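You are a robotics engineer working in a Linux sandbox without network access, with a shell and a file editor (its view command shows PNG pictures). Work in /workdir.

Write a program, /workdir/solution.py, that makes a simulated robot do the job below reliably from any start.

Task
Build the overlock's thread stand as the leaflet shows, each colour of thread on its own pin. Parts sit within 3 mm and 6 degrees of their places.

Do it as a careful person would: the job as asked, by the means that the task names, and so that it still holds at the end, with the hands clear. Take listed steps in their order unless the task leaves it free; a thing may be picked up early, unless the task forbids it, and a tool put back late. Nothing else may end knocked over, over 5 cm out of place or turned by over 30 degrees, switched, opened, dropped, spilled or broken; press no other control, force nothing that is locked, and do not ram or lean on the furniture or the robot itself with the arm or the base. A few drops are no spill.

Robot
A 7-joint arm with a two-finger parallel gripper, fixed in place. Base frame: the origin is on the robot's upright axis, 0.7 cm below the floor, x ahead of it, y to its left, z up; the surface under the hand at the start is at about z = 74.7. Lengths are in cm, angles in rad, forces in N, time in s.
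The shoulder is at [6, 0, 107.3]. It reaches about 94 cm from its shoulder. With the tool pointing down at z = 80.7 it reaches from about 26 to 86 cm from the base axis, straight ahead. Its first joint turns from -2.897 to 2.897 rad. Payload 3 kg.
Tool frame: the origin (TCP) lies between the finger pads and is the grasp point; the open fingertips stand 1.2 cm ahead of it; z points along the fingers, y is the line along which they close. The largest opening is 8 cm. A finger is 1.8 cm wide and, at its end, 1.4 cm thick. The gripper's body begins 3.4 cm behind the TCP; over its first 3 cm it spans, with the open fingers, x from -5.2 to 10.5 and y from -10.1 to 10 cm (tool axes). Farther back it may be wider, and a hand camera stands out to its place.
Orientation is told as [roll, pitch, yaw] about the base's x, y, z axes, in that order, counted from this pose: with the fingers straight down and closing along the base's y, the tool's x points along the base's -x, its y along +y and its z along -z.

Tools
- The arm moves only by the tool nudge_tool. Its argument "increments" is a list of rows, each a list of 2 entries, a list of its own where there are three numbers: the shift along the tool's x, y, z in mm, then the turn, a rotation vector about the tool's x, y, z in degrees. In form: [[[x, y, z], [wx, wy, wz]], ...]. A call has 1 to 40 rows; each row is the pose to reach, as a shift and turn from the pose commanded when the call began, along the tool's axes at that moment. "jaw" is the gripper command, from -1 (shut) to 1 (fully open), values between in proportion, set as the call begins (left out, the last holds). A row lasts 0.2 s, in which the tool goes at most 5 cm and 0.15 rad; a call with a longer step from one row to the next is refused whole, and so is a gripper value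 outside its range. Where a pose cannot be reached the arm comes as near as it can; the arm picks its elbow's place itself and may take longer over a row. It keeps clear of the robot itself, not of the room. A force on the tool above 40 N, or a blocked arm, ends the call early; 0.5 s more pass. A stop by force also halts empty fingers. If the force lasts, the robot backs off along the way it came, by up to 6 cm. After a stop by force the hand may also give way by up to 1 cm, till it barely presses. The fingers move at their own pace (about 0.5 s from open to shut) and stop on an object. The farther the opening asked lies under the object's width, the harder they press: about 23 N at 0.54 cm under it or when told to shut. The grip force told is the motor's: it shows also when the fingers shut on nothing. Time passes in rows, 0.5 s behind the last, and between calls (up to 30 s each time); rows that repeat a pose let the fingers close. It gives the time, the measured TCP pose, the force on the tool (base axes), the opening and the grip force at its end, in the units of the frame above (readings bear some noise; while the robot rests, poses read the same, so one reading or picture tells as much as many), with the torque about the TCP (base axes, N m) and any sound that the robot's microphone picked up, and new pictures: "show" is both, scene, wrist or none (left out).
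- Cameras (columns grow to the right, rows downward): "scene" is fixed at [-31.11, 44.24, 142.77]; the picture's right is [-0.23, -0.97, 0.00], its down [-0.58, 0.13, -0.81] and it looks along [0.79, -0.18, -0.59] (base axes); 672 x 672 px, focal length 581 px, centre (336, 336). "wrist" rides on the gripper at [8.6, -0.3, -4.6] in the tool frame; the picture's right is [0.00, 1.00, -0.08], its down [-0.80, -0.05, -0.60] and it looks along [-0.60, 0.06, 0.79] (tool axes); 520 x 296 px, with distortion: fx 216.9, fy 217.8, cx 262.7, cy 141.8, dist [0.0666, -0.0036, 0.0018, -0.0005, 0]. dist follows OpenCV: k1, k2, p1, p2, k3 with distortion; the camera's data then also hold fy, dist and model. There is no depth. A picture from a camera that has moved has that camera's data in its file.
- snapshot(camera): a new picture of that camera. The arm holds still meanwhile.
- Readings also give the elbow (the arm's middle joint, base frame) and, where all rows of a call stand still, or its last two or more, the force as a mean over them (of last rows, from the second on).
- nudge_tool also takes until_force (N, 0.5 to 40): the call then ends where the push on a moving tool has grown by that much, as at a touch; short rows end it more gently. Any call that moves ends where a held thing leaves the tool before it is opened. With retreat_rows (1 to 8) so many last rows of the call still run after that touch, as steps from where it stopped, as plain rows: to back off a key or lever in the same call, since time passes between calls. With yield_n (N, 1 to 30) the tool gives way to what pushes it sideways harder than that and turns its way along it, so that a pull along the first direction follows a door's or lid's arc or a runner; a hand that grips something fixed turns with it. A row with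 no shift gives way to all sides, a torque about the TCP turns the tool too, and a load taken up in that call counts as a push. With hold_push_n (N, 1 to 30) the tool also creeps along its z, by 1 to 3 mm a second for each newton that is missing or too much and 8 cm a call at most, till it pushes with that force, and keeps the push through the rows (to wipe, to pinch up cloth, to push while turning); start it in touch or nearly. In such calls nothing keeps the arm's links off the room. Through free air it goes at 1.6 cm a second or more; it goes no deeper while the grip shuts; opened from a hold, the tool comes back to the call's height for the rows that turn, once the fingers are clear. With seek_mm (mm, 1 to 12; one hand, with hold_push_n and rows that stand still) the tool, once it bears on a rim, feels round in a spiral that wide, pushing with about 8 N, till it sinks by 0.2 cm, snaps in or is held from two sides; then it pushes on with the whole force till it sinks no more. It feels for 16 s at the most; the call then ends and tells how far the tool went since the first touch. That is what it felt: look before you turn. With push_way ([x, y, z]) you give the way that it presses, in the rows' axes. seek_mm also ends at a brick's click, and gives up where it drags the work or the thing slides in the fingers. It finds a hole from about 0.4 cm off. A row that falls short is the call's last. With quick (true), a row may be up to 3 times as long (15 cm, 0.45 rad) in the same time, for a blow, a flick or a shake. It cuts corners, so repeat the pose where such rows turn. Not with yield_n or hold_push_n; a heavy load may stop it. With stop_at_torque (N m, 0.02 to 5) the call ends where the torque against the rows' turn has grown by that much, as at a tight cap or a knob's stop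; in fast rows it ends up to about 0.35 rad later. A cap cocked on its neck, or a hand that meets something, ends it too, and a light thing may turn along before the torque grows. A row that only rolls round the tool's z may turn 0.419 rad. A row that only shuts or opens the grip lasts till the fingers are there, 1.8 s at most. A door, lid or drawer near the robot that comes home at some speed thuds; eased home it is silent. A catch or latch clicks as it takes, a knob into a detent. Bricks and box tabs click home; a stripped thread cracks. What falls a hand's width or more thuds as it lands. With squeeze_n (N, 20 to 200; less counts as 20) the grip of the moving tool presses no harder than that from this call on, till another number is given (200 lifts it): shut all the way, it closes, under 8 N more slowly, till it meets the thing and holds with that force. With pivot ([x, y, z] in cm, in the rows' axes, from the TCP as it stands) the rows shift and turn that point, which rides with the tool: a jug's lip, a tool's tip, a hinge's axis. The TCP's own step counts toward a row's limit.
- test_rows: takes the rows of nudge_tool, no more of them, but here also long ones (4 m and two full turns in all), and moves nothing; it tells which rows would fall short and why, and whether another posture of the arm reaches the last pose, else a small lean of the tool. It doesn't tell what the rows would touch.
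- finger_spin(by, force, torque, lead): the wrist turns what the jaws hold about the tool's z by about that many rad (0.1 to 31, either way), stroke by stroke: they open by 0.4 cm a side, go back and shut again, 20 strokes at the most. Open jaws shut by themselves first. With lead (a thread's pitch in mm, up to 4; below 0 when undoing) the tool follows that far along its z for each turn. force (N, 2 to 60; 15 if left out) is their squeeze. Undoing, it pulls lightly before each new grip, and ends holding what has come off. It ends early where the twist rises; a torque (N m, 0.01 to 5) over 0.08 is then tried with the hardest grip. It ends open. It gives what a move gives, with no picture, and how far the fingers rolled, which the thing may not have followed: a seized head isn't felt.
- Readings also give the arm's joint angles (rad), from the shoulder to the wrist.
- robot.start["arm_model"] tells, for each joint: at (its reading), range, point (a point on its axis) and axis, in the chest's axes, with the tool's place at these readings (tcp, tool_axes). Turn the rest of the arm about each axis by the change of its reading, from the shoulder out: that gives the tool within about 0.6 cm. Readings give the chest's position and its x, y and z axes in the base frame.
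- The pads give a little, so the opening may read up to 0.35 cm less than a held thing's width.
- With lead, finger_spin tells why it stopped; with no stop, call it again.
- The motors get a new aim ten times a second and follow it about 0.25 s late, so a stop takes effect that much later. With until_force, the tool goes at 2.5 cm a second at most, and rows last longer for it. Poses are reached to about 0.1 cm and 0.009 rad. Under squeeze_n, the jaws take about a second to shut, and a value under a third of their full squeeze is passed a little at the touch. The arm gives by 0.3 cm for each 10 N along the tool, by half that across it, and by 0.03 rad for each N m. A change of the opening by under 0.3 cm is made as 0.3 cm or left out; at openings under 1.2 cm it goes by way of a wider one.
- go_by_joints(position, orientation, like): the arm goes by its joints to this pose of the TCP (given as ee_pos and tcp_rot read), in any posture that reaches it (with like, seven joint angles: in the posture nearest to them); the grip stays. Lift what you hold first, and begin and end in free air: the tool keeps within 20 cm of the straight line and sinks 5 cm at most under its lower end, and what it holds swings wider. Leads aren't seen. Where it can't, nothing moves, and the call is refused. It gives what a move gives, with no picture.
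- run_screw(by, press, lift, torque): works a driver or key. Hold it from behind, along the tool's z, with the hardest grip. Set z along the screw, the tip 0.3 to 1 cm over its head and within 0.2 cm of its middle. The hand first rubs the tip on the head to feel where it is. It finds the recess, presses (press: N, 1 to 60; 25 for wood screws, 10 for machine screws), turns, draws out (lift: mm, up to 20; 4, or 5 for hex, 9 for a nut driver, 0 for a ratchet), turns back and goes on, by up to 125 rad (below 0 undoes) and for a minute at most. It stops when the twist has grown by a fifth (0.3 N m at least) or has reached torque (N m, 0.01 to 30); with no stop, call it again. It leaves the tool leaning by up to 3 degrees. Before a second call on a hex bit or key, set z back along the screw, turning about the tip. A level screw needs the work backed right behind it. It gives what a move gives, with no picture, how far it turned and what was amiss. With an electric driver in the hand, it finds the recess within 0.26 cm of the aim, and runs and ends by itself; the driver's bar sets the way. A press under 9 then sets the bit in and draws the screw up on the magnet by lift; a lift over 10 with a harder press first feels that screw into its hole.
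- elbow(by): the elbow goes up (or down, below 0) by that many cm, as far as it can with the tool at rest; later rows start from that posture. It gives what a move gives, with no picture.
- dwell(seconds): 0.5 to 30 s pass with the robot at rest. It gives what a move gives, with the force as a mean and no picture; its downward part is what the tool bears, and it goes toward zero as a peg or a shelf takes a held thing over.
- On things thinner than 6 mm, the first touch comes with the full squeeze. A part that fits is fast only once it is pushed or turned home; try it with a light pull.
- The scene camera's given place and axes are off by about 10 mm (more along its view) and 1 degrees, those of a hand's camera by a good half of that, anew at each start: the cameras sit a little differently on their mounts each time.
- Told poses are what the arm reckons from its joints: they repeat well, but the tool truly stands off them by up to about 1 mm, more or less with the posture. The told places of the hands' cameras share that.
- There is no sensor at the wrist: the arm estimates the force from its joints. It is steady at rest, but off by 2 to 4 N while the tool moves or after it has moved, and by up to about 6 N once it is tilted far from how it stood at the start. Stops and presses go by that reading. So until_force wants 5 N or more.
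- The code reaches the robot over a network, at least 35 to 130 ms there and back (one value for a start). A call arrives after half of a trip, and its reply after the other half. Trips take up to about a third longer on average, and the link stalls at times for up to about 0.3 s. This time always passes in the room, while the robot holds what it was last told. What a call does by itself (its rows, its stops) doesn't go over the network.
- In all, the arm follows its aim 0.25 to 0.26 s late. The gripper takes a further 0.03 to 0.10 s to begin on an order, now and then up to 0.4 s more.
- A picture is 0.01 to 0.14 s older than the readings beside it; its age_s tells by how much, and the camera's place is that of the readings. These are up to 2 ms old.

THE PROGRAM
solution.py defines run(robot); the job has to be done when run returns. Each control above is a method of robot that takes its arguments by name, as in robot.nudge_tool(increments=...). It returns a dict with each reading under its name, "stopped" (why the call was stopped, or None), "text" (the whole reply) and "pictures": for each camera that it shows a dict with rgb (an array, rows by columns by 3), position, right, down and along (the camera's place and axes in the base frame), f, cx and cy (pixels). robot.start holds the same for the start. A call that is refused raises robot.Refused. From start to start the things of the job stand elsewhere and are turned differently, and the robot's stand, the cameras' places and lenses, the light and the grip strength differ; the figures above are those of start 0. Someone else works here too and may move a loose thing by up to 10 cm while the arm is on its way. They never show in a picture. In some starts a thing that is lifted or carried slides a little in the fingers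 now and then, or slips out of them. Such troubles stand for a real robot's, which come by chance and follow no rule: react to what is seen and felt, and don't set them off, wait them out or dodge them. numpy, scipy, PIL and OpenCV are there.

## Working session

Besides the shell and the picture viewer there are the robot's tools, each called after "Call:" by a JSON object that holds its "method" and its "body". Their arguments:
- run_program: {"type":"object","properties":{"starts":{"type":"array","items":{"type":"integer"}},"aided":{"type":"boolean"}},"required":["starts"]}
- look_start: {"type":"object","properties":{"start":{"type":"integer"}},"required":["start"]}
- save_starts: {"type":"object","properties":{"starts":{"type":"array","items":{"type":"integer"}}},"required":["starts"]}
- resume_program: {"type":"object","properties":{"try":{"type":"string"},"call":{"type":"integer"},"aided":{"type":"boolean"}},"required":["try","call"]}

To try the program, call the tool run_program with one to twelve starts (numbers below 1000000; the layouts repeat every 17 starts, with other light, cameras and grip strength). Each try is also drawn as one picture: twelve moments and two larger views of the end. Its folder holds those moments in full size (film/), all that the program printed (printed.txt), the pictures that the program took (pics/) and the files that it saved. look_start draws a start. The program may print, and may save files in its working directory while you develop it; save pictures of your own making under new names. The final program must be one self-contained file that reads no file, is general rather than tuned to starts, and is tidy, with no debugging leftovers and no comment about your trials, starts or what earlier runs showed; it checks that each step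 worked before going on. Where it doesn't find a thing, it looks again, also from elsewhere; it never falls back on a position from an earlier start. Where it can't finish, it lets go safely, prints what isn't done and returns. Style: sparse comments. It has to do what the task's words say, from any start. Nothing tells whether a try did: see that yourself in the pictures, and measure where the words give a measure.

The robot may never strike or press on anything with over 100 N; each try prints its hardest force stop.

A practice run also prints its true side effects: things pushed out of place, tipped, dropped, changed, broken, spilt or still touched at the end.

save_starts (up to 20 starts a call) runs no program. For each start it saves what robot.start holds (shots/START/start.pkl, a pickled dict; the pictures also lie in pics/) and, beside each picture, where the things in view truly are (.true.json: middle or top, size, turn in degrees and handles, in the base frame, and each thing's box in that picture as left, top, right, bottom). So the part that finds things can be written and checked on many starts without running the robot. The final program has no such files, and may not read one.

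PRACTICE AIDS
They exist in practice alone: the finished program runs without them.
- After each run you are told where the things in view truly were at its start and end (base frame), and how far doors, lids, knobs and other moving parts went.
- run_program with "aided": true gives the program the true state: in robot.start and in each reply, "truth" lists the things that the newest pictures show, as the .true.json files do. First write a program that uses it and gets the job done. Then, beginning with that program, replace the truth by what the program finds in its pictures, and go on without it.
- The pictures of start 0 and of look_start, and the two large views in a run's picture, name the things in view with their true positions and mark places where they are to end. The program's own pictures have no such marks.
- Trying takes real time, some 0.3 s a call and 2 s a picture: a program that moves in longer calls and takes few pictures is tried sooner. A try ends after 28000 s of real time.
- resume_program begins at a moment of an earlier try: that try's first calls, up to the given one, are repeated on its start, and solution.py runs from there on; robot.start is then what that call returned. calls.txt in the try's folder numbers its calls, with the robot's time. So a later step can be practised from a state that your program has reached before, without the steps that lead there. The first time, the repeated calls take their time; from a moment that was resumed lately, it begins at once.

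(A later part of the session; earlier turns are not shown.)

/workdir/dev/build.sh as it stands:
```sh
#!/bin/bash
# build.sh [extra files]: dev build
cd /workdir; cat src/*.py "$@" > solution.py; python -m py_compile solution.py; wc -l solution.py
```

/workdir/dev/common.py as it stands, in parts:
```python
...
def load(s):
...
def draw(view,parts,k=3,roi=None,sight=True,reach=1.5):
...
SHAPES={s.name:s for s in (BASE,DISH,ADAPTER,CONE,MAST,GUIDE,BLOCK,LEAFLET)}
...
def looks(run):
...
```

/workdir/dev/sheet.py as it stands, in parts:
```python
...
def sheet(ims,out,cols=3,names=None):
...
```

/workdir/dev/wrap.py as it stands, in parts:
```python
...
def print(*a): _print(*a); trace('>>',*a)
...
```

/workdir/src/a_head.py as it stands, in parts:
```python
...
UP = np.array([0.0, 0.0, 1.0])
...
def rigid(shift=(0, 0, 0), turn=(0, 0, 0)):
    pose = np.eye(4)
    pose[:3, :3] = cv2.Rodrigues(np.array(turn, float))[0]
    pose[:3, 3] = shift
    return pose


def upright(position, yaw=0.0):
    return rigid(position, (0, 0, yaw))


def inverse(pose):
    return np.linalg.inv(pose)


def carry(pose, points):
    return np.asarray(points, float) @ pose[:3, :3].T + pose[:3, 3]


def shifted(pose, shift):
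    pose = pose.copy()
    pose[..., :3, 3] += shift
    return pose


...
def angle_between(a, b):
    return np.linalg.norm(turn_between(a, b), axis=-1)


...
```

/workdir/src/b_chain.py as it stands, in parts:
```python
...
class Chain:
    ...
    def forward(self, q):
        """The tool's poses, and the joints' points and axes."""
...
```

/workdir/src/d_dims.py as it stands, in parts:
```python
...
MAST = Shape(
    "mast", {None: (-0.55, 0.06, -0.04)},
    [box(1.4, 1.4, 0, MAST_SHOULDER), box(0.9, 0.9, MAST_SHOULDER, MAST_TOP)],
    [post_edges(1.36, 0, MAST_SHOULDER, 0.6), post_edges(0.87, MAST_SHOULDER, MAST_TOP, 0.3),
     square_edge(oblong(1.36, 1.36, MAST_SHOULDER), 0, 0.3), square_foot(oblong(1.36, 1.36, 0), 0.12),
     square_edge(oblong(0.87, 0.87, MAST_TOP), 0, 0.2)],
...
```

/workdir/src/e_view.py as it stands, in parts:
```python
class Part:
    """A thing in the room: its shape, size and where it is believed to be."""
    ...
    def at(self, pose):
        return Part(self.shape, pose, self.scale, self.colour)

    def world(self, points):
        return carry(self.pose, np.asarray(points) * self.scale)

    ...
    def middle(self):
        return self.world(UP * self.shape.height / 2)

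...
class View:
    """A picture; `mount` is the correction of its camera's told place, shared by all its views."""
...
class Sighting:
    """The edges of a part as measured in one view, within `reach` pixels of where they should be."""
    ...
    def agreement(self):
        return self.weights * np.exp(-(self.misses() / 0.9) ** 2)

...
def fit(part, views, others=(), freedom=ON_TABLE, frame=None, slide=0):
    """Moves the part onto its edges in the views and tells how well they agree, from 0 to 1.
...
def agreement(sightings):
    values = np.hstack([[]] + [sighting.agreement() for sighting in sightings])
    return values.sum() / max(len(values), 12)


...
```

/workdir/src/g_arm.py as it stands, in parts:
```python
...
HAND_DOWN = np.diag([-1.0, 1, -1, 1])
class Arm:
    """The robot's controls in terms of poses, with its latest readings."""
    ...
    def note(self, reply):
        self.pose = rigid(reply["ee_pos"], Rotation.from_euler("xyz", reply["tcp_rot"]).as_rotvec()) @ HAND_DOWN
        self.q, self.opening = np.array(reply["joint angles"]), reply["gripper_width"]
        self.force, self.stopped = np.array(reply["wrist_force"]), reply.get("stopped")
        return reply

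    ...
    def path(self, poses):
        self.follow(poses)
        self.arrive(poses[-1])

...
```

View /workdir/runs/013_start29/film.png

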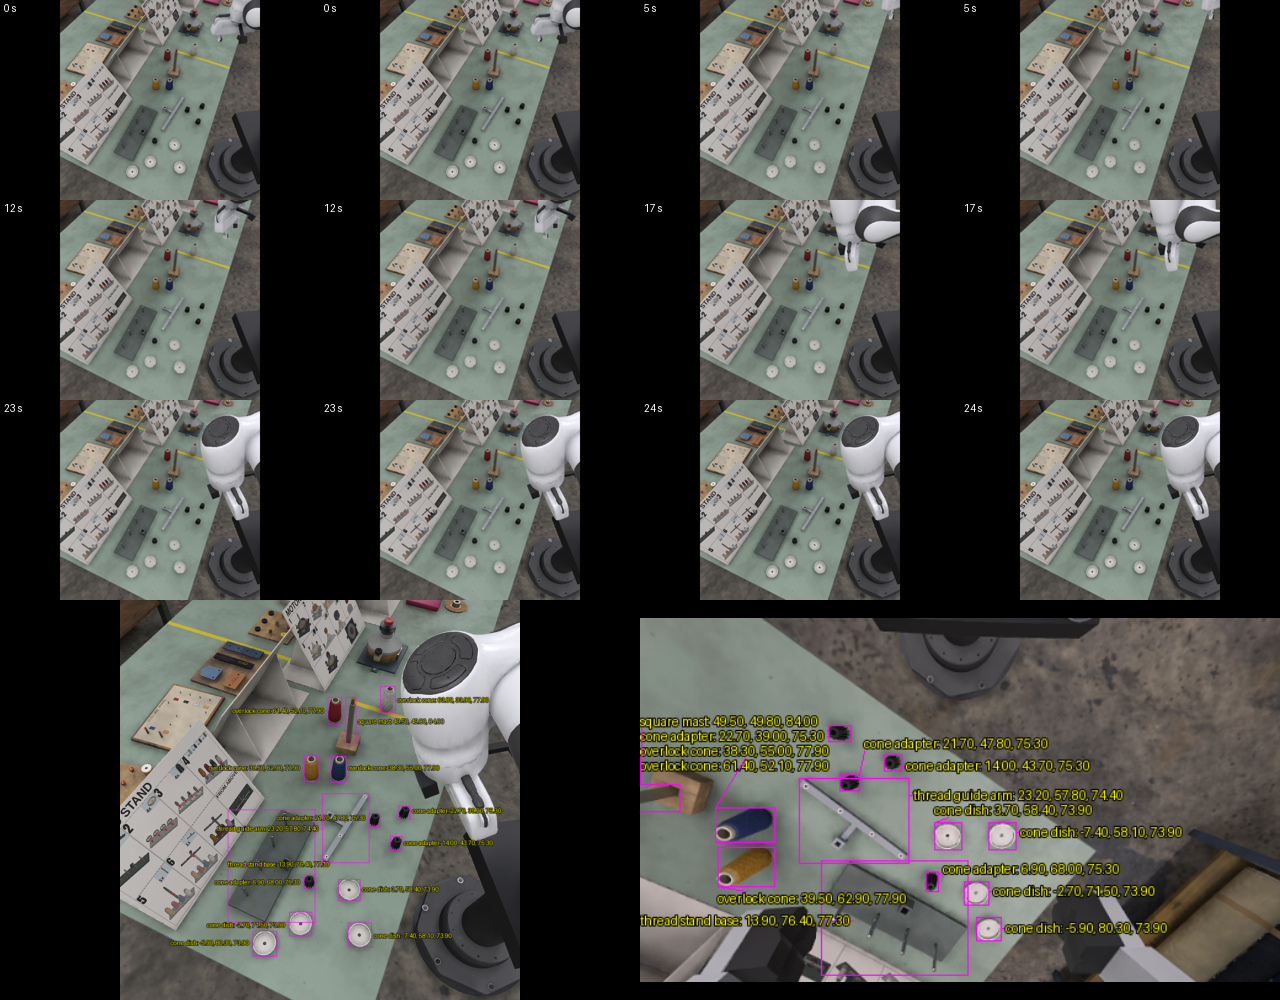

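```bash
cd /workdir; ls runs/013_start29/pics; cat dev/sheet.py | head -20; python dev/sheet.py 2 1 shots/29/pics/000_scene.png $(ls runs/013_start29/pics/*wrist.png | tail -1)
```

```text
000_scene.json
000_scene.png
000_wrist.json
000_wrist.png
006_wrist.json
006_wrist.png
011_wrist.json
011_wrist.png
015_wrist.json
015_wrist.png
020_wrist.json
020_wrist.png
import sys,cv2,numpy as np,os
def sheet(ims,out,cols=3,names=None):
    h=max(i.shape[0] for i in ims); w=max(i.shape[1] for i in ims)
    rows=(len(ims)+cols-1)//cols
    S=np.zeros((rows*h,cols*w,3),np.uint8)
    for k,i in enumerate(ims):
        y,x=k//cols*h,k%cols*w
        S[y:y+i.shape[0],x:x+i.shape[1]]=i
        if names: cv2.putText(S,str(names[k]),(x+4,y+16),0,.55,(0,255,255),1,cv2.LINE_AA)
    cv2.imwrite(out,S)
if __name__=='__main__':
    cols=int(sys.argv[1]); f=float(sys.argv[2]); fs=sys.argv[3:]
    sheet([cv2.resize(cv2.imread(x),None,fx=f,fy=f,interpolation=cv2.INTER_CUBIC if f>1 else cv2.INTER_AREA) for x in fs],'/workdir/pics/s.png',cols,[os.path.basename(x)[:-4] for x in fs])
```

View /workdir/pics/s.png

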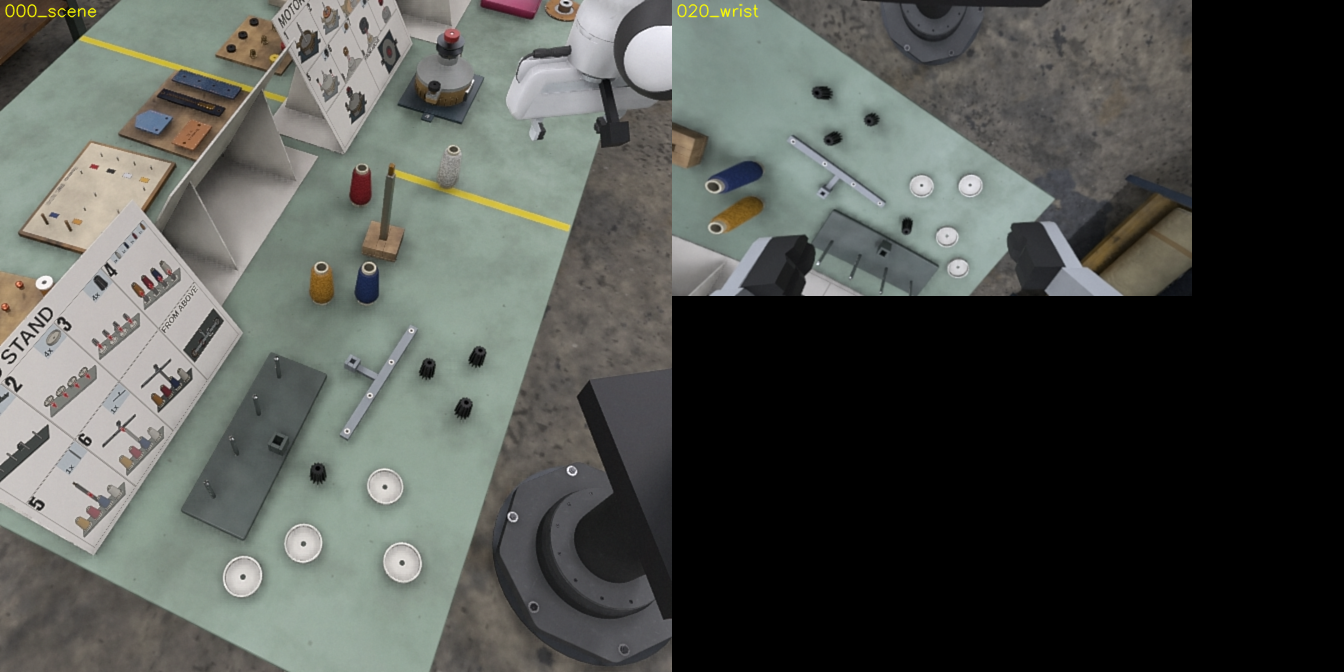

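```bash
cd /workdir; cat > /tmp/probe.py <<'E'

def run(robot):
    np.set_printoptions(precision=2,suppress=True)
    arm=Arm(robot); q0=arm.q.copy(); print(q0)
    def go(q,like=True):
        pose=arm.chain.forward(np.array([q]))[0][0]
        angles = Rotation.from_matrix((pose @ HAND_DOWN)[:3, :3]).as_euler("xyz")
        try:
            o=robot.go_by_joints(position=pose[:3,3].tolist(),orientation=angles.tolist(),**({'like':list(map(float,q))} if like else {})); arm.note(o); print('ok ',np.array(q),pose[:3,3],arm.q,o['time']); return True
        except robot.Refused as e: print('REF',np.array(q),pose[:3,3],e); return False
    T=np.array([2.07,-0.1,0,1.9,-0.01,1.74,-0.02])
    go(T) and go(q0)
    go(T,False) and go(q0)
    for a in (1.7,1.8,1.9,2.0,2.07,2.2):
        q=T.copy(); q[0]=a; go(q)
    q=T.copy(); q[1]=.1; go(q)
    q=T.copy(); q[3]=1.7; go(q)
    robot.snapshot(camera='wrist')
E
cat > /tmp/tr.py <<'E'
def trace(*a,**k): pass
E
dev/build.sh /tmp/tr.py /tmp/probe.py
```

```text
1643 solution.py
```

Call:
{"method": "resume_program", "body": {"try": "013_start29", "call": 18}}

```text
start 29: the program crashed; ended at 23 s after 0 calls; force stops 0; side effects: none; picture: runs/014_start29/film.png
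truly, at the start (base frame, cm): thread stand base middle [13.9, 76.4, 77.3], turned 148.0 degrees; cone dish middle [3.7, 58.4, 73.9], turned -43.0 degrees; cone adapter middle [22.7, 39.0, 75.3], turned -16.0 degrees; overlock cone middle [39.5, 62.9, 77.9], turned 86.0 degrees; cone dish middle [-5.9, 80.3, 73.9], turned 50.0 degrees; cone adapter middle [6.9, 68.0, 75.3], turned 49.0 degrees; overlock cone middle [61.4, 52.1, 77.9], turned 22.0 degrees; cone dish middle [-7.4, 58.1, 73.9], turned 91.0 degrees; cone adapter middle [14.0, 43.7, 75.3], turned 159.0 degrees; overlock cone middle [38.3, 55.0, 77.9], turned 28.0 degrees; cone dish middle [-2.7, 71.5, 73.9], turned -153.0 degrees; cone adapter middle [21.7, 47.8, 75.3], turned 14.0 degrees; overlock cone middle [63.8, 33.9, 77.9], turned -115.0 degrees; square mast middle [49.5, 49.8, 84.0], turned 55.0 degrees; thread guide arm middle [23.2, 57.8, 74.4], turned -40.0 degrees; mast block middle [49.5, 49.8, 74.8], turned -26.0 degrees
truly, at the end (base frame, cm): thread stand base middle [13.9, 76.4, 77.3], turned 148.0 degrees; cone dish middle [3.7, 58.4, 73.9], turned -43.0 degrees; cone adapter middle [22.7, 39.0, 75.3], turned -16.0 degrees; overlock cone middle [39.5, 62.9, 77.9], turned 86.0 degrees; cone dish middle [-5.9, 80.3, 73.9], turned 50.0 degrees; cone adapter middle [6.9, 68.0, 75.3], turned 49.0 degrees; overlock cone middle [61.4, 52.1, 77.9], turned 22.0 degrees; cone dish middle [-7.4, 58.1, 73.9], turned 91.0 degrees; cone adapter middle [14.0, 43.7, 75.3], turned 159.0 degrees; overlock cone middle [38.3, 55.0, 77.9], turned 28.0 degrees; cone dish middle [-2.7, 71.5, 73.9], turned -153.0 degrees; cone adapter middle [21.7, 47.8, 75.3], turned 14.0 degrees; overlock cone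 middle [63.8, 33.9, 77.9], turned -115.0 degrees; square mast middle [49.5, 49.8, 84.0], turned 55.0 degrees; thread guide arm middle [23.2, 57.8, 74.4], turned -40.0 degrees
Traceback (most recent call last):
  File "solution.py", line 1629, in run
    arm=Arm(robot); q0=arm.q.copy(); print(q0)
  File "solution.py", line 909, in __init__
    picture = robot.start["pictures"]["wrist"]
              ~~~~~~~~~~~~~~~~~~~~~~~^^^^^^^^^
KeyError: 'wrist'
```

Call:
{"method": "resume_program", "body": {"try": "013_start29", "call": 17}}

```text
start 29: the program ran to its end; ended at 32 s after 12 calls; force stops 0; side effects: none; picture: runs/015_start29/film.png
truly, at the start (base frame, cm): thread stand base middle [13.9, 76.4, 77.3], turned 148.0 degrees; cone dish middle [3.7, 58.4, 73.9], turned -43.0 degrees; cone adapter middle [22.7, 39.0, 75.3], turned -16.0 degrees; overlock cone middle [39.5, 62.9, 77.9], turned 86.0 degrees; cone dish middle [-5.9, 80.3, 73.9], turned 50.0 degrees; cone adapter middle [6.9, 68.0, 75.3], turned 49.0 degrees; overlock cone middle [61.4, 52.1, 77.9], turned 22.0 degrees; cone dish middle [-7.4, 58.1, 73.9], turned 91.0 degrees; cone adapter middle [14.0, 43.7, 75.3], turned 159.0 degrees; overlock cone middle [38.3, 55.0, 77.9], turned 28.0 degrees; cone dish middle [-2.7, 71.5, 73.9], turned -153.0 degrees; cone adapter middle [21.7, 47.8, 75.3], turned 14.0 degrees; overlock cone middle [63.8, 33.9, 77.9], turned -115.0 degrees; square mast middle [49.5, 49.8, 84.0], turned 55.0 degrees; thread guide arm middle [23.2, 57.8, 74.4], turned -40.0 degrees; mast block middle [49.5, 49.8, 74.8], turned -26.0 degrees
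truly, at the end (base frame, cm): thread stand base middle [13.9, 76.4, 77.3], turned 148.0 degrees; cone dish middle [3.7, 58.4, 73.9], turned -43.0 degrees; cone adapter middle [22.7, 39.0, 75.3], turned -16.0 degrees; overlock cone middle [39.5, 62.9, 77.9], turned 86.0 degrees; cone dish middle [-5.9, 80.3, 73.9], turned 50.0 degrees; cone adapter middle [6.9, 68.0, 75.3], turned 49.0 degrees; overlock cone middle [61.4, 52.1, 77.9], turned 22.0 degrees; cone dish middle [-7.4, 58.1, 73.9], turned 91.0 degrees; cone adapter middle [14.0, 43.7, 75.3], turned 159.0 degrees; overlock cone middle [38.3, 55.0, 77.9], turned 28.0 degrees; cone dish middle [-2.7, 71.5, 73.9], turned -153.0 degrees; cone adapter middle [21.7, 47.8, 75.3], turned 14.0 degrees; overlock cone middle [63.8, 33.9, 77.9], turned -115.0 degrees; square mast middle [49.5, 49.8, 84.0], turned 55.0 degrees; thread guide arm middle [23.2, 57.8, 74.4], turned -40.0 degrees
[ 1.49 -0.09  0.13  2.01  0.    1.62 -0.03]
REF [ 2.07 -0.1   0.    1.9  -0.01  1.74 -0.02] [-15.06  39.09 116.39] it found no way there; nothing moved
ok  [ 2.07 -0.1   0.    1.9  -0.01  1.74 -0.02] [-15.06  39.09 116.39] [ 2.52 -0.11 -0.42  1.9  -0.04  1.74  0.02] 24.4
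ok  [ 1.49 -0.09  0.13  2.01  0.    1.62 -0.03] [  3.89  44.35 111.43] [ 1.56 -0.08  0.06  2.01 -0.    1.62 -0.03] 26.8
ok  [ 1.7  -0.1   0.    1.9  -0.01  1.74 -0.02] [  0.5   44.07 116.39] [ 1.58 -0.1   0.11  1.9   0.    1.74 -0.03] 27.8
ok  [ 1.8  -0.1   0.    1.9  -0.01  1.74 -0.02] [ -3.87  43.3  116.39] [ 1.62 -0.1   0.17  1.9  -0.    1.74 -0.03] 28.8
ok  [ 1.9  -0.1   0.    1.9  -0.01  1.74 -0.02] [ -8.14  42.09 116.39] [ 1.86 -0.1   0.04  1.9  -0.01  1.75 -0.02] 29.9
ok  [ 2.   -0.1   0.    1.9  -0.01  1.74 -0.02] [-12.28  40.47 116.39] [ 1.89 -0.1   0.1   1.89 -0.01  1.75 -0.03] 30.8
REF [ 2.07 -0.1   0.    1.9  -0.01  1.74 -0.02] [-15.06  39.09 116.39] it found no way there; nothing moved
REF [ 2.2  -0.1   0.    1.9  -0.01  1.74 -0.02] [-19.95  36.03 116.39] it found no way there; nothing moved
ok  [ 2.07  0.1   0.    1.9  -0.01  1.74 -0.02] [-15.5   39.9  107.38] [ 1.91  0.1   0.17  1.9  -0.02  1.74 -0.01] 32.2
REF [ 2.07 -0.1   0.    1.7  -0.01  1.74 -0.02] [-16.89  42.45 124.67] it found no way there; nothing moved
```

```bash
cd /workdir/dev; ls ../runs/*/states.pkl; cat > holdset.py <<'E'
from common import *
import os
NAMES={'dish':'cone dish','adapter':'cone adapter','cone':'overlock cone','mast':'square mast','guide arm':'thread guide arm'}
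def collect(run):
    out=[]
    for k in looks(run):
        if not k.held: continue
        p=k.held; mid=(p.shape.cloud.max(0)+p.shape.cloud.min(0))/2
        c=[t for t in k.o['truth'] if t['name']==NAMES[p.shape.name]]
        if not c: continue
        t=min(c,key=lambda t:np.linalg.norm(t['centre']-p.world(mid)))
        pic=dict(k.o['pictures']['wrist'])
        out.append(dict(run=run,i=k.i,pic=pic,tool=k.view.tool,opening=k.o['gripper_width'],s=k.s,truth=t,name=p.shape.name,colour=p.colour,scale=p.scale))
    return out
if __name__=='__main__':
    D=pickle.load(open('/workdir/dev/hold.pkl','rb')) if os.path.exists('/workdir/dev/hold.pkl') else []
    for f in sorted(glob.glob('/workdir/runs/*/states.pkl')):
        run=f.split('/')[-2]
        if run in sys.argv[1:] and not any(d['run']==run for d in D): D+=collect(run)
    pickle.dump(D,open('/workdir/dev/hold.pkl','wb')); print(len(D))
E
python holdset.py 009_start18 009_start19 009_start26 013_start20 013_start22 013_start25 013_start31 013_start32
python - <<'E'
from common import *
np.set_printoptions(precision=2)
D=pickle.load(open('hold.pkl','rb')); prev=None
print(D[0]['truth'])
for d in D:
    c=carry(inverse(d['tool']),d['truth']['centre']); key=(d['run'],d['s']['held'],d['name'])
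    if prev is None or key!=prev[0] or d['i']-prev[3]>12:
        print(); print(d['run'][-2:],d['i'],d['name'][:4],c,d['truth']['tilt'],end='')
    elif np.abs(c-prev[1]).max()>.15 or abs(d['truth']['tilt']-prev[2])>1: print(' |',d['i'],c,d['truth']['tilt'],end='')
    prev=key,c,d['truth']['tilt'],d['i']
E
```

```text
../runs/009_start18/states.pkl
../runs/009_start19/states.pkl
../runs/009_start26/states.pkl
../runs/013_start20/states.pkl
../runs/013_start22/states.pkl
../runs/013_start25/states.pkl
../runs/013_start29/states.pkl
../runs/013_start31/states.pkl
../runs/013_start32/states.pkl
373
{'name': 'cone dish', 'centre': [42.1, 66.1, 88.6], 'size': [6.3, 6.3, 1.1], 'yaw': 24.0, 'tilt': 0, 'foot_top_z': [88.0, 89.1]}

18 89 dish [-0.05  0.07  0.85] 0
18 124 dish [-0.03  0.01  0.89] 0 | 134 [ 0.01 -0.05  0.86] 2 | 138 [-0.06 -0.01  0.82] 0
18 157 dish [-0.01  0.06  0.93] 0
18 178 dish [-0.   -0.01  0.94] 0
18 201 adap [0.03 0.04 2.07] 0
18 221 adap [-0.1  -0.01  1.98] 0
18 241 adap [-0.02  0.03  2.05] 0
18 263 adap [-0.04  0.02  2.06] 0
18 285 cone [-1.91 -0.06  1.9 ] 1
18 306 cone [ 0.02 -0.02  3.39] 0
18 329 cone [-0.04 -0.03  2.68] 0 | 331 [-0.02 -0.01  3.01] 1
18 350 cone [0.   0.04 2.7 ] 0
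18 372 mast [2.88 0.1  8.28] 0
18 397 guid [-0.57 -0.01  0.36] 0
19 68 dish [-0.08 -0.03  0.97] 0
19 89 dish [-0.01 -0.05  0.95] 0
19 110 dish [-0.24  0.05  1.07] 0
19 150 dish [ 0.05 -0.06  0.99] 0
19 172 adap [-0.06  0.02  1.93] 0
19 193 adap [-0.14 -0.04  1.95] 0
19 214 adap [ 0.   -0.01  1.91] 0
19 234 mast [-0.01  0.05  8.01] 0
19 253 adap [0.72 0.   1.77] 0
19 280 cone [ 0.06 -0.03  2.53] 0
19 299 cone [0.01 0.04 2.5 ] 1
19 319 cone [ 0.12 -0.03  2.52] 0
19 340 cone [ 0.86 -0.02  2.39] 0
19 360 mast [-0.05 -0.02  8.13] 0
19 386 guid [ 2.77 -0.06  0.1 ] 0
26 69 dish [ 0.03 -0.01  0.81] 0
26 91 dish [ 0.   -0.06  0.88] 0
26 125 dish [-0.02  0.02  0.91] 0
26 146 dish [-0.   -0.    0.88] 0
26 168 adap [ 0.   -0.03  2.  ] 0
26 189 adap [-0.07 -0.01  1.96] 0
26 209 adap [-0.41 -0.02  1.99] 0
26 230 adap [-0.31 -0.01  1.94] 0
26 250 cone [-0.04 -0.    2.69] 0
26 269 cone [-0.01 -0.02  2.7 ] 0
26 290 cone [-0.04 -0.04  2.7 ] 0
26 312 cone [-1.46  0.03  2.3 ] 0
26 334 mast [1.61 0.01 8.56] 0
26 359 guid [-0.71  0.02  0.3 ] 0 | 368 [-0.62  0.06  0.22] 6 | 370 [-0.61  0.04  0.23] 0
20 68 dish [-0.05  0.01  0.83] 0 | 74 [ 0.07 -0.05  0.85] 0
20 92 dish [0.13 0.01 1.11] 0
20 120 dish [0.04 0.05 0.85] 0
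20 144 dish [0.01 0.04 0.87] 0
20 168 adap [-0.03  0.03  1.84] 0
20 190 adap [-0.   -0.08  0.96] 0
20 213 adap [-0.36 -0.02  1.78] 0
20 236 adap [-0.68  0.02  1.61] 0
20 262 cone [ 0.05 -0.01  2.48] 0
20 285 cone [0.02 0.01 2.37] 0
20 309 cone [ 0.09 -0.01  2.98] 1 | 311 [ 0.03 -0.04  2.89] 5
20 355 cone [-2.51  0.06  0.26] 0
20 374 cone [0.04 0.01 2.65] 0
20 395 mast [ 0.   -0.05  7.69] 0
22 69 dish [ 0.03 -0.    0.89] 0
22 96 dish [-0.02  0.02  0.82] 0
22 119 dish [-0.22  0.03  0.96] 0
22 144 dish [-0.17  0.02  1.05] 0
22 167 adap [ 0.06 -0.01  1.15] 0
22 190 adap [-0.01 -0.01  1.16] 0 | 192 [0.02 0.   1.08] 2 | 196 [ 0.01 -0.01  1.16] 0
22 213 adap [-0.04  0.05  1.08] 0 | 215 [-0.05  0.01  1.04] 6 | 221 [0.04 0.   1.07] 0 | 224 [0.08 0.03 1.16] 6 | 226 [ 0.03 -0.01  1.12] 2 | 234 [0.03 0.04 1.2 ] 3 | 238 [ 0.05 -0.    1.11] 6 | 242 [ 0.03 -0.02  1.09] 13 | 245 [ 0.05 -0.01  1.13] 1 | 269 [0.01 0.05 1.03] 7 | 272 [ 0.06 -0.    1.15] 11
22 306 adap [-0.01  0.    1.13] 0
22 333 adap [0.01 0.03 1.94] 0
22 358 cone [0.06 0.04 2.58] 0
22 379 cone [-0.01 -0.01  2.63] 0
22 422 cone [0.52 0.   2.58] 0
22 445 mast [-0.22 -0.01 11.13] 0 | 455 [-0.3   0.02 10.73] 0 | 464 [-0.4  -0.04 10.64] 1 | 467 [-0.21  0.01 10.69] 1 | 482 [-0.38 -0.04 10.5 ] 0 | 485 [-0.14  0.03 10.57] 1
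25 70 dish [ 0.   -0.    0.97] 0
25 95 dish [0.05 0.04 0.98] 0
25 118 dish [0.   0.01 0.95] 0
25 141 dish [-0.62  0.06  1.03] 0 | 144 [-0.61  0.    1.05] 33 | 147 [-0.71 -0.01  1.04] 0
25 172 adap [-0.06 -0.05  1.18] 0
25 197 adap [ 0.03 -0.08  1.13] 0 | 206 [-0.01  0.02  1.16] 8 | 210 [0.03 0.04 1.14] 0
25 227 adap [-0.02  0.01  1.2 ] 0
25 250 adap [0.08 0.05 1.19] 0 | 260 [-0.   -0.06  1.1 ] 5 | 267 [0.03 0.03 1.06] 0
25 283 cone [ 0.05 -0.02  2.66] 1
25 323 cone [-0.03  0.    2.7 ] 0
25 344 cone [ 0.01 -0.01  2.97] 0
25 389 cone [-2.62  0.02  0.15] 0
25 430 cone [0.04 0.01 2.74] 0
25 453 mast [-5.87 -0.01  5.83] 0 | 466 [-5.88 -0.04  5.82] 25 | 468 [-5.85  0.    5.84] 20
31 70 dish [ 0.14 -0.11  0.98] 0
31 93 dish [ 0.04 -0.1   1.03] 0
31 116 dish [-0.03 -0.09  0.93] 0
31 139 dish [-0.03 -0.08  0.88] 0
31 162 adap [ 0.07 -0.07  1.89] 0
31 186 adap [-0.01 -0.    1.84] 0
31 208 adap [ 0.05 -0.1   1.91] 0
31 233 adap [-0.06 -0.01  1.82] 0
31 255 cone [-0.02 -0.09  2.55] 0
31 297 cone [-0.08 -0.03  2.54] 0
31 321 cone [-0.04 -0.06  2.46] 1 | 325 [-0.07 -0.01  2.4 ] 4
31 347 cone [-1.73  0.04  1.73] 0
31 372 mast [-0.03 -0.02  7.71] 0
31 399 guid [2.64 0.08 0.02] 0
32 168 dish [0.04 0.01 0.97] 0
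32 191 dish [-0.    0.06  0.95] 0
32 215 dish [0.11 0.06 0.95] 0
32 238 dish [0.13 0.02 0.98] 0
32 263 adap [-0.01 -0.    1.78] 0
32 286 adap [-0.03 -0.03  1.93] 0
32 314 adap [-0.   -0.01  1.72] 0
32 339 adap [ 0.34 -0.05  1.72] 0
32 366 cone [-2.25 -0.04  0.9 ] 0
32 390 cone [-0.05 -0.03  2.3 ] 1
32 414 cone [ 0.01 -0.01  2.31] 0
32 437 cone [-0.   -0.02  2.32] 0
32 460 mast [-0.04  0.03  7.33] 0
32 488 guid [ 2.71  0.08 -0.21] 0 | 490 [ 2.71  0.   -0.16] 20 | 492 [ 2.66  0.05 -0.18] 0
```

```bash
cd /workdir/dev; cat > holdview.py <<'E'
from common import *
D=pickle.load(open('/workdir/dev/hold.pkl','rb'))
def mk(d):
    v=View(d['pic'],d['s']['mount'].copy(),d['tool'],d['opening']); return v
def first(d):
    # the hold before this look's episode
    i=D.index(d) if False else [k for k,x in enumerate(D) if x is d][0]
    while i and D[i-1]['run']==d['run'] and D[i-1]['s']['held']==d['s']['held'] and D[i]['i']-D[i-1]['i']<=12: i-=1
    return D[i]
def get(run,i): return [d for d in D if d['run'].endswith(str(run)) and d['i']==i][0]
if __name__=='__main__':
    ims=[];names=[]
    for a in sys.argv[1:]:
        d=get(*map(int,a.split('/'))); v=mk(d); sh=SHAPES[d['name']]
        p=Part(sh,d['tool']@inverse(first(d)['s']['hold']),d['scale'],d['colour'])
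        if d['truth']['tilt']<2 and sh.turns==24: p.pose=upright(np.array(d['truth']['centre'])-UP*sh.height/2*p.scale)
        ims.append(draw(v,[p],3,(p.middle(),420))); names.append(a)
    sheet(ims,'/workdir/pics/s.png',4,names)
E
python holdview.py 22/213 22/221 25/203 22/190 25/463 20/309 31/323 22/445
```

```text
(no output)
```

View /workdir/pics/s.png

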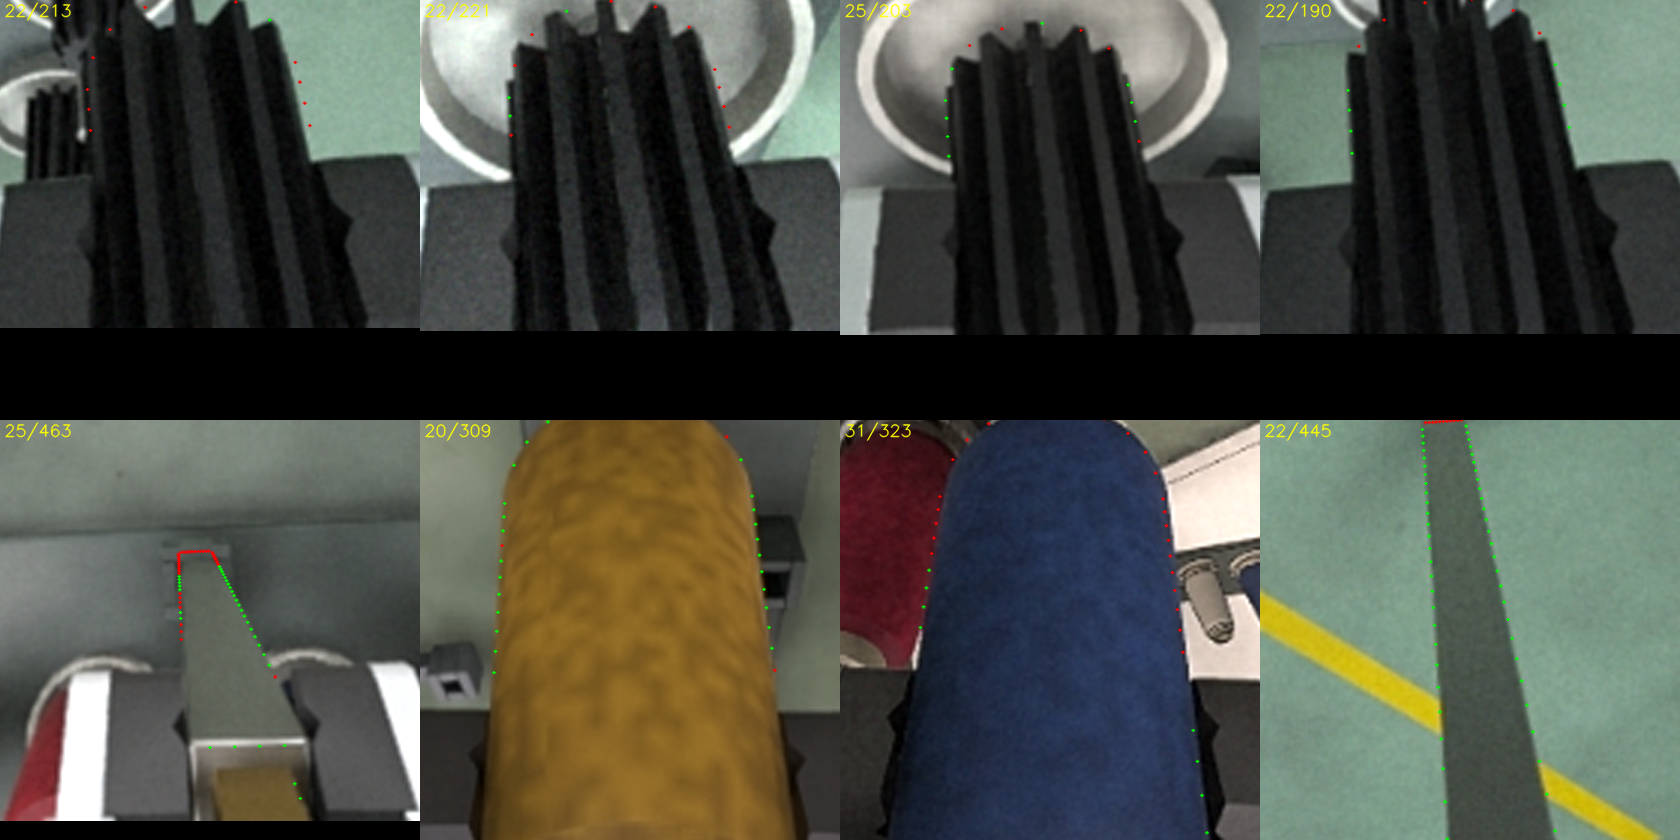

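```bash
cd /workdir/dev; cat > holdtest.py <<'E'
from holdview import *
def true_pose(d):
    sh=SHAPES[d['name']]; t=d['truth']; s=d['scale']; mid=(sh.cloud.max(0)+sh.cloud.min(0))/2
    believed=d['tool']@inverse(d['s']['first_hold'])
    pose=upright(t['centre'],np.radians(t['yaw']))@rigid(-mid*s)
    pose=(pose@sh.spins)[angle_between(believed,pose@sh.spins).argmin()]
    if angle_between(pose,believed)<(.03 if sh.turns<24 else 9) and np.arccos(min(1,believed[2,2]))<.025 and np.linalg.norm(carry(believed,mid*s)-t['centre'])<.22: return believed,True
    return pose,False
STILL=(0.05,0.04,0.05,0.003,0.01,0.003,0)
def hyp(part,view,believed,others):
    tool=view.tool; out=[]
    def go(kind,val,pose,freedom,slide):
        g=part.at(pose); c=fit(g,[view],others,freedom,tool,slide); a=Sighting(g,view,others,1.5).agreement(); out.append((kind,val,c,a.sum(),len(a),g.pose))
    go('still',0,believed,STILL,0)
    for drop in np.arange(-.9,3.4,.15): go('drop',drop,shifted(believed,-UP*drop),STILL,0)
    for turn in np.arange(-.6,.61,.1): go('turn',turn,tool@rigid(turn=(0,turn,0))@inverse(tool)@believed,(0.3,0.04,0.3,0.005,0.06,0.005,0),14)
    return out
if __name__=='__main__':
    R=[]; rng=np.random.default_rng(0); half=int(sys.argv[1])
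    for n,d in enumerate(D):
        if d['truth']['tilt']>1 or n%2!=half: continue
        v=mk(d); sh=SHAPES[d['name']]; pose,ok=true_pose(d); p=Part(sh,pose,d['scale'],d['colour'])
        if not ok:
            c=carry(inverse(d['tool']),p.world(sh.grips[0].point)); pose=shifted(pose,-d['tool'][:3,1]*c[1])
        others=[Part(SHAPES[x[0]],x[1],x[2]) for k,x in enumerate(d['s']['parts']) if k!=d['s']['held'] and (x[4] or x[0]=='base')]
        drop=rng.uniform(.35,1.2) if sh is not MAST else rng.uniform(.35,3); turn=rng.choice([-1,1])*rng.uniform(.1,.5)
        for case,b in (('still',pose),('drop',shifted(pose,UP*drop)),('turn',d['tool']@rigid(turn=(0,turn,0))@inverse(d['tool'])@pose)):
            R.append((d['run'],d['i'],d['name'],case,pose,b,hyp(p,v,b,others),d['scale']))
    pickle.dump(R,open(f'/tmp/ht{half}.pkl','wb'))
E
export OMP_NUM_THREADS=1; time (python holdtest.py 0 & python holdtest.py 1; wait)
cat > holdeval.py <<'E'
from common import *
R=pickle.load(open('/tmp/ht0.pkl','rb'))+pickle.load(open('/tmp/ht1.pkl','rb'))
def choose(H,mode,dd,dt,ds):
    n=max(12,H[0][4]) if mode==1 else max(12,max(h[4] for h in H))
    sc=[(h[2] if mode==0 else h[3]/max(n,h[4]))-{'still':0,'drop':dd+ds*abs(h[1]),'turn':dt}[h[0]] for h in H]
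    return H[int(np.argmax(sc))]
for mode in (0,1,2):
  for dd,dt,ds in ((.1,9,.03),(.1,.25,.03),(.1,.35,.03)):
    print('mode',mode,dd,dt,ds,end='  ')
    for name in ('dish','adapter','cone','mast','guide arm'):
        print(name[:4],end=' ')
        for case in ('still','drop','turn'):
            bad=[]
            for r in R:
                if r[2]==name and r[3]==case:
                    P=choose(r[6],mode,dd,dt,ds)[5]; e=(P-r[4])[:3,3]; a=np.arccos(min(1,P[:3,2]@r[4][:3,2]))
                    bad.append(np.hypot(*e[:2])>(.2 if name!='mast' else .35) or abs(e[2])>.3 or a>.06)
            print(f'{sum(bad)}',end=' ')
        print(f'/{len(bad)}',end=' | ')
    print()
E
python holdeval.py
```

```text
mode 0 0.1 9 0.03  dish 0 0 94 /94 | adap 1 7 100 /100 | cone 0 5 83 /83 | mast 0 28 29 /29 | guid 0 0 15 /15 | 
mode 0 0.1 0.25 0.03  dish 0 0 24 /94 | adap 1 7 43 /100 | cone 0 5 30 /83 | mast 0 28 7 /29 | guid 0 0 4 /15 | 
mode 0 0.1 0.35 0.03  dish 0 0 36 /94 | adap 1 7 55 /100 | cone 0 5 30 /83 | mast 0 28 10 /29 | guid 0 0 4 /15 | 
mode 1 0.1 9 0.03  dish 0 0 94 /94 | adap 0 6 100 /100 | cone 0 3 83 /83 | mast 0 28 29 /29 | guid 0 0 15 /15 | 
mode 1 0.1 0.25 0.03  dish 0 0 18 /94 | adap 0 6 39 /100 | cone 0 3 28 /83 | mast 0 28 7 /29 | guid 0 0 4 /15 | 
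mode 1 0.1 0.35 0.03  dish 0 0 36 /94 | adap 0 6 52 /100 | cone 0 3 31 /83 | mast 0 28 10 /29 | guid 0 0 5 /15 | 
mode 2 0.1 9 0.03  dish 0 1 94 /94 | adap 0 11 100 /100 | cone 0 20 83 /83 | mast 0 16 29 /29 | guid 0 0 15 /15 | 
mode 2 0.1 0.25 0.03  dish 0 1 15 /94 | adap 0 11 58 /100 | cone 0 20 47 /83 | mast 0 16 13 /29 | guid 0 0 4 /15 | 
mode 2 0.1 0.35 0.03  dish 0 1 52 /94 | adap 0 11 70 /100 | cone 0 20 61 /83 | mast 0 16 23 /29 | guid 0 0 10 /15 | 
real	3m9.257s
user	6m9.839s
sys	0m0.564s
```

```bash
cd /workdir/dev; cat > holdeval.py <<'E'
from common import *
R=pickle.load(open('/tmp/ht0.pkl','rb'))+pickle.load(open('/tmp/ht1.pkl','rb'))
def choose(H,dd,dt,ds):
    n=max(12,H[0][4])
    sc=[h[3]*n/max(n,h[4])-{'still':0,'drop':dd+ds*abs(h[1]),'turn':dt*n}[h[0]] for h in H]
    return H[int(np.argmax(sc))]
def isbad(r,*a):
    h=choose(r[6],*a); P=h[5]; e=(P-r[4])[:3,3]; a=np.arccos(min(1,P[:3,2]@r[4][:3,2]))
    return np.hypot(*e[:2])>(.2 if r[2]!='mast' else .35) or abs(e[2])>.3 or a>.06,h[0],e,a
for dd,dt,ds in ((2,9,.3),(2,9,1),(3,9,.5),(4,9,.5),(3,.25,.5),(3,.2,.5),(3,.15,.5)):
    print(dd,dt,ds,end='  ')
    for name in ('dish','adapter','cone','mast','guide arm'):
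        print(name[:4],end=' ')
        for case in ('still','drop','turn'):
            bad=[isbad(r,dd,dt,ds)[0] for r in R if r[2]==name and r[3]==case]
            print(f'{sum(bad)}',end=' ')
        print(f'/{len(bad)}',end=' | ')
    print()
for r in R:
    b=isbad(r,2,9,.3)
    if b[0] and r[3]!='turn': print(r[0],r[1],r[2],r[3],b[1],b[2],r[6][0][4], round(r[6][0][3],1), round(max(h[3] for h in r[6] if h[0]=='drop'),1))
E
python holdeval.py
```

```text
2 9 0.3  dish 0 0 94 /94 | adap 0 7 100 /100 | cone 0 0 83 /83 | mast 1 12 29 /29 | guid 0 0 15 /15 | 
2 9 1  dish 0 0 94 /94 | adap 0 7 100 /100 | cone 0 3 83 /83 | mast 1 19 29 /29 | guid 0 0 15 /15 | 
3 9 0.5  dish 0 0 94 /94 | adap 0 11 100 /100 | cone 0 4 83 /83 | mast 0 18 29 /29 | guid 0 0 15 /15 | 
4 9 0.5  dish 0 0 94 /94 | adap 0 15 100 /100 | cone 0 7 83 /83 | mast 0 19 29 /29 | guid 0 0 15 /15 | 
3 0.25 0.5  dish 0 0 18 /94 | adap 0 19 39 /100 | cone 0 4 28 /83 | mast 0 18 7 /29 | guid 0 0 2 /15 | 
3 0.2 0.5  dish 0 0 9 /94 | adap 0 27 37 /100 | cone 0 5 27 /83 | mast 0 18 6 /29 | guid 0 0 2 /15 | 
3 0.15 0.5  dish 0 0 7 /94 | adap 2 34 30 /100 | cone 0 6 26 /83 | mast 0 18 6 /29 | guid 0 0 2 /15 | 
009_start19 360 mast drop drop [-0.127 -0.005  0.723] 72 54.1 73.4
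013_start20 397 mast drop drop [-0.205 -0.22   0.977] 63 44.4 66.0
013_start22 221 adapter drop drop [ 0.045  0.003 -0.306] 7 2.9 9.2
013_start25 453 mast still drop [ 0.047 -0.108 -0.419] 69 45.7 54.8
013_start25 453 mast drop drop [ 0.046 -0.109 -0.431] 63 37.9 50.4
013_start25 463 mast drop still [ 0.05  -0.129  1.904] 44 33.2 37.5
009_start19 234 mast drop still [-0.131  0.34   0.946] 74 67.0 74.3
013_start20 405 mast drop still [-0.086 -0.071  1.263] 48 38.1 46.9
013_start22 230 adapter drop drop [0.04  0.052 0.386] 10 1.9 13.4
013_start22 253 adapter drop still [ 0.096 -0.008  0.571] 10 4.3 11.7
013_start22 445 mast drop drop [-0.23   0.02   0.663] 71 53.6 76.6
013_start22 473 mast drop drop [-0.308  0.055  1.229] 67 52.8 68.1
013_start22 482 mast drop drop [-0.311 -0.023  0.832] 67 52.8 68.2
013_start25 178 adapter drop drop [-0.006 -0.029 -0.338] 10 2.1 8.8
013_start25 233 adapter drop drop [-0.009 -0.008 -0.354] 12 5.0 9.2
013_start25 252 adapter drop drop [ 0.01  -0.036 -0.511] 9 2.3 11.7
013_start25 267 adapter drop drop [ 0.009 -0.021 -0.349] 9 2.8 8.9
013_start25 455 mast drop drop [-0.056 -0.156 -0.372] 61 33.8 44.7
013_start31 382 mast drop drop [-0.192  0.062  2.986] 46 21.5 34.0
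013_start32 470 mast drop still [-0.044 -0.069  2.567] 46 33.6 44.2
```

```bash
cd /workdir; grep -E "found|leaflet" runs/013_start32/log.txt | awk '{printf "%s | ", $0} END {print ""}' | sed 's/found //g' | cut -c1-3000; grep -h "seen base" runs/013_start*/log.txt | awk '{printf "%s ", $4}'; echo; tail -22 runs/013_start32/log.txt
```

```text
49 guide arm [47.09 48.97 75.08] 0.46 0.57  | 49 mast's block [64.68 30.92 75.08] 0.38 0.72  | 49 dish [21.77 52.9  75.08] 0.38 0.69  | 49 dish [24.37 39.01 75.08] 0.38 0.62  | 49 dish [28.18 62.42 75.08] 0.33 0.68  | 49 adapter [48.84 17.48 75.08] 0.58 0.64  | 49 adapter [31.3  46.6  75.08] 0.55 0.6  | 49 adapter [58.64 36.28 75.08] 0.52 0.63  | 49 adapter [57.84 12.78 75.08] 0.42 0.66  | 49 yellow cone [48.69 29.69 75.08] 0.63 0.68  | 49 red cone [58.13 26.78 75.08] 0.42 0.61  | 49 white cone [35.64 40.21 75.08] 0.42 0.46  | 49 leaflet [84.6  61.29 75.08] -39 1.031 0.46 | 98 base [52.08 58.68 74.44] 0.33 0.35  | 98 guide arm [48.2  51.21 74.44] 0.43 0.65  | 98 mast's block [65.36 31.7  74.44] 0.43 0.72  | 98 dish [24.53 39.71 74.44] 0.54 0.67  | 98 dish [21.8  53.8  74.44] 0.43 0.65  | 98 adapter [49.48 17.98 74.44] 0.77 0.66  | 98 adapter [31.51 47.5  74.44] 0.63 0.61  | 98 adapter [58.63 13.24 74.44] 0.48 0.71  | 98 yellow cone [49.26 30.39 74.44] 0.72 0.72  | 98 red cone [58.8  27.46 74.44] 0.46 0.66  | 98 blue cone [78.71 42.27 76.74] 0.36 0.62 lying | 98 white cone [35.95 41.01 74.44] 0.59 0.49  | 98 leaflet [84.57 62.45 74.44] 141 0.926 0.66 | 98 leaflet [48.44 82.02 74.44] -38 0.92 0.57 | 98 leaflet [109.14  30.97  74.44] -29 0.918 0.47 | 148 base [52.63 59.77 73.59] 0.59 0.36  | 148 guide arm [47.87 50.84 73.59] 0.74 0.64  | 148 mast's block [66.17 32.39 73.59] 0.81 0.74  | 148 dish [24.58 40.36 73.59] 0.55 0.65  | 148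 dish [28.2  64.54 73.59] 0.54 0.64  | 148 dish [21.77 54.62 73.59] 0.53 0.63  | 148 dish [23.94 75.35 73.59] 0.49 0.68  | 148 adapter [59.92 37.87 73.59] 0.8 0.77  | 148 adapter [59.29 13.69 73.59] 0.74 0.81  | 148 adapter [49.97 18.44 73.59] 0.79 0.74  | 148 adapter [31.65 48.29 73.59] 0.77 0.72  | 148 yellow cone [49.68 31.01 73.59] 0.84 0.76  | 148 red cone [59.45 28.13 73.59] 0.83 0.72  | 148 blue cone [81.25 44.21 73.59] 0.75 0.66  | 148 white cone [36.14 41.68 73.59] 0.62 0.48  | 148 leaflet [48.84 83.72 73.59] -38 0.945 0.9 | 148 leaflet [85.86 63.9  73.59] 142 0.948 0.79 | 148 leaflet [114.2   30.3   73.59] -28 0.943 0.54 | 154 >> The leaflet shows: yellow, blue, red, white | 
0.65 0.6 0.64 0.63 0.65 0.61 0.64 0.64 0.76 0.69 0.63 0.63 0.67 0.52 0.52 0.52 0.42 0.5 0.51 0.53 0.61 0.44 0.6 0.58 0.58 0.4 0.5 0.47 0.28 0.55 0.55 0.49 0.57 0.48 0.38 0.53 0.34 0.64 0.57 0.55 0.58 0.59 0.61 0.41 0.59 0.59 0.6 0.69 0.56 0.69 0.66 0.78 0.73 0.63 0.57 0.52 0.5 0.61 0.62 0.61 0.62 0.55 0.69 0.56 0.64 0.59 0.0 0.73 
470 down mast 0 [-0.01 -0.05 -0.05] 0.001 [1.2 0.5 1. ]
474 seen mast 0.69 [ 0.   -0.06] | err [ 0.05 -0.06 -0.04] tilt 0.0/0 yaw 1.2
480 seen guide arm 0.79 [ 0.02 -0.03] | err [ 0.02 -0.05  0.  ] tilt 0.0/0 yaw -0.2
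483 grip guide arm -0.01 4.6 tilt -20
488 hold guide arm 0.68 0.68  | err [ 0.09  0.03 -0.02] tilt 0.2/0 yaw 0.4
488 seen base 0.0 [0. 0.] | err [ 0.02 -0.03 -0.01] tilt 0.0/0 yaw 0.4
490 hold guide arm 0.6 0.6  | err [ 0.02  0.05 -0.01] tilt 20.1/20 yaw -0.0
490 seen base 0.73 [-0.01 -0.06] | err [ 0.01 -0.09 -0.01] tilt 0.0/0 yaw 0.4
492 hold guide arm 0.7 0.7  | err [ 0.05 -0.01 -0.03] tilt 0.1/0 yaw 0.4
494 hold guide arm 0.7 0.71  | err [ 0.04  0.08 -0.03] tilt 0.2/0 yaw 0.4
496 lean [-0.94 -0.35  0.  ] 0.33 [ 0.4 -1.   2.9] False
498 enter guide arm -0.04 [ 0.6  0.5 -0.3] [0. 0. 0.]
502 hold guide arm 0.71 0.71  | err [ 0.04  0.07 -0.01] tilt 0.3/0 yaw 0.4
502 down guide arm 0 [ 0.07  0.04 -0.11] 0.006 [0.9 0.4 5.6]
506 seen guide arm 0.74 [0.01 0.03] | err [ 0.06 -0.06 -0.02] tilt 4.0/3 yaw 0.5
508 seen blue cone 0.73 [-0.07 -0.02] | err [-0.04 -0.08 -0.02] tilt 0.0/0
508 seen white cone 0.7 [-0.01  0.15] | err [ 0.07  0.09 -0.02] tilt 0.0/0
508 seen yellow cone 0.78 [0.01 0.07] | err [ 0.07 -0.01 -0.02] tilt 0.0/0
508 seen red cone 0.78 [0.03 0.07] | err [ 0.05  0.02 -0.02] tilt 0.0/0
508 seen guide arm 0.66 [-0.05  0.09] | err [ 0.01  0.03 -0.02] tilt 4.0/3 yaw 0.5
508 >> The thread stand is built.
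509 real 845 cpu 86
```

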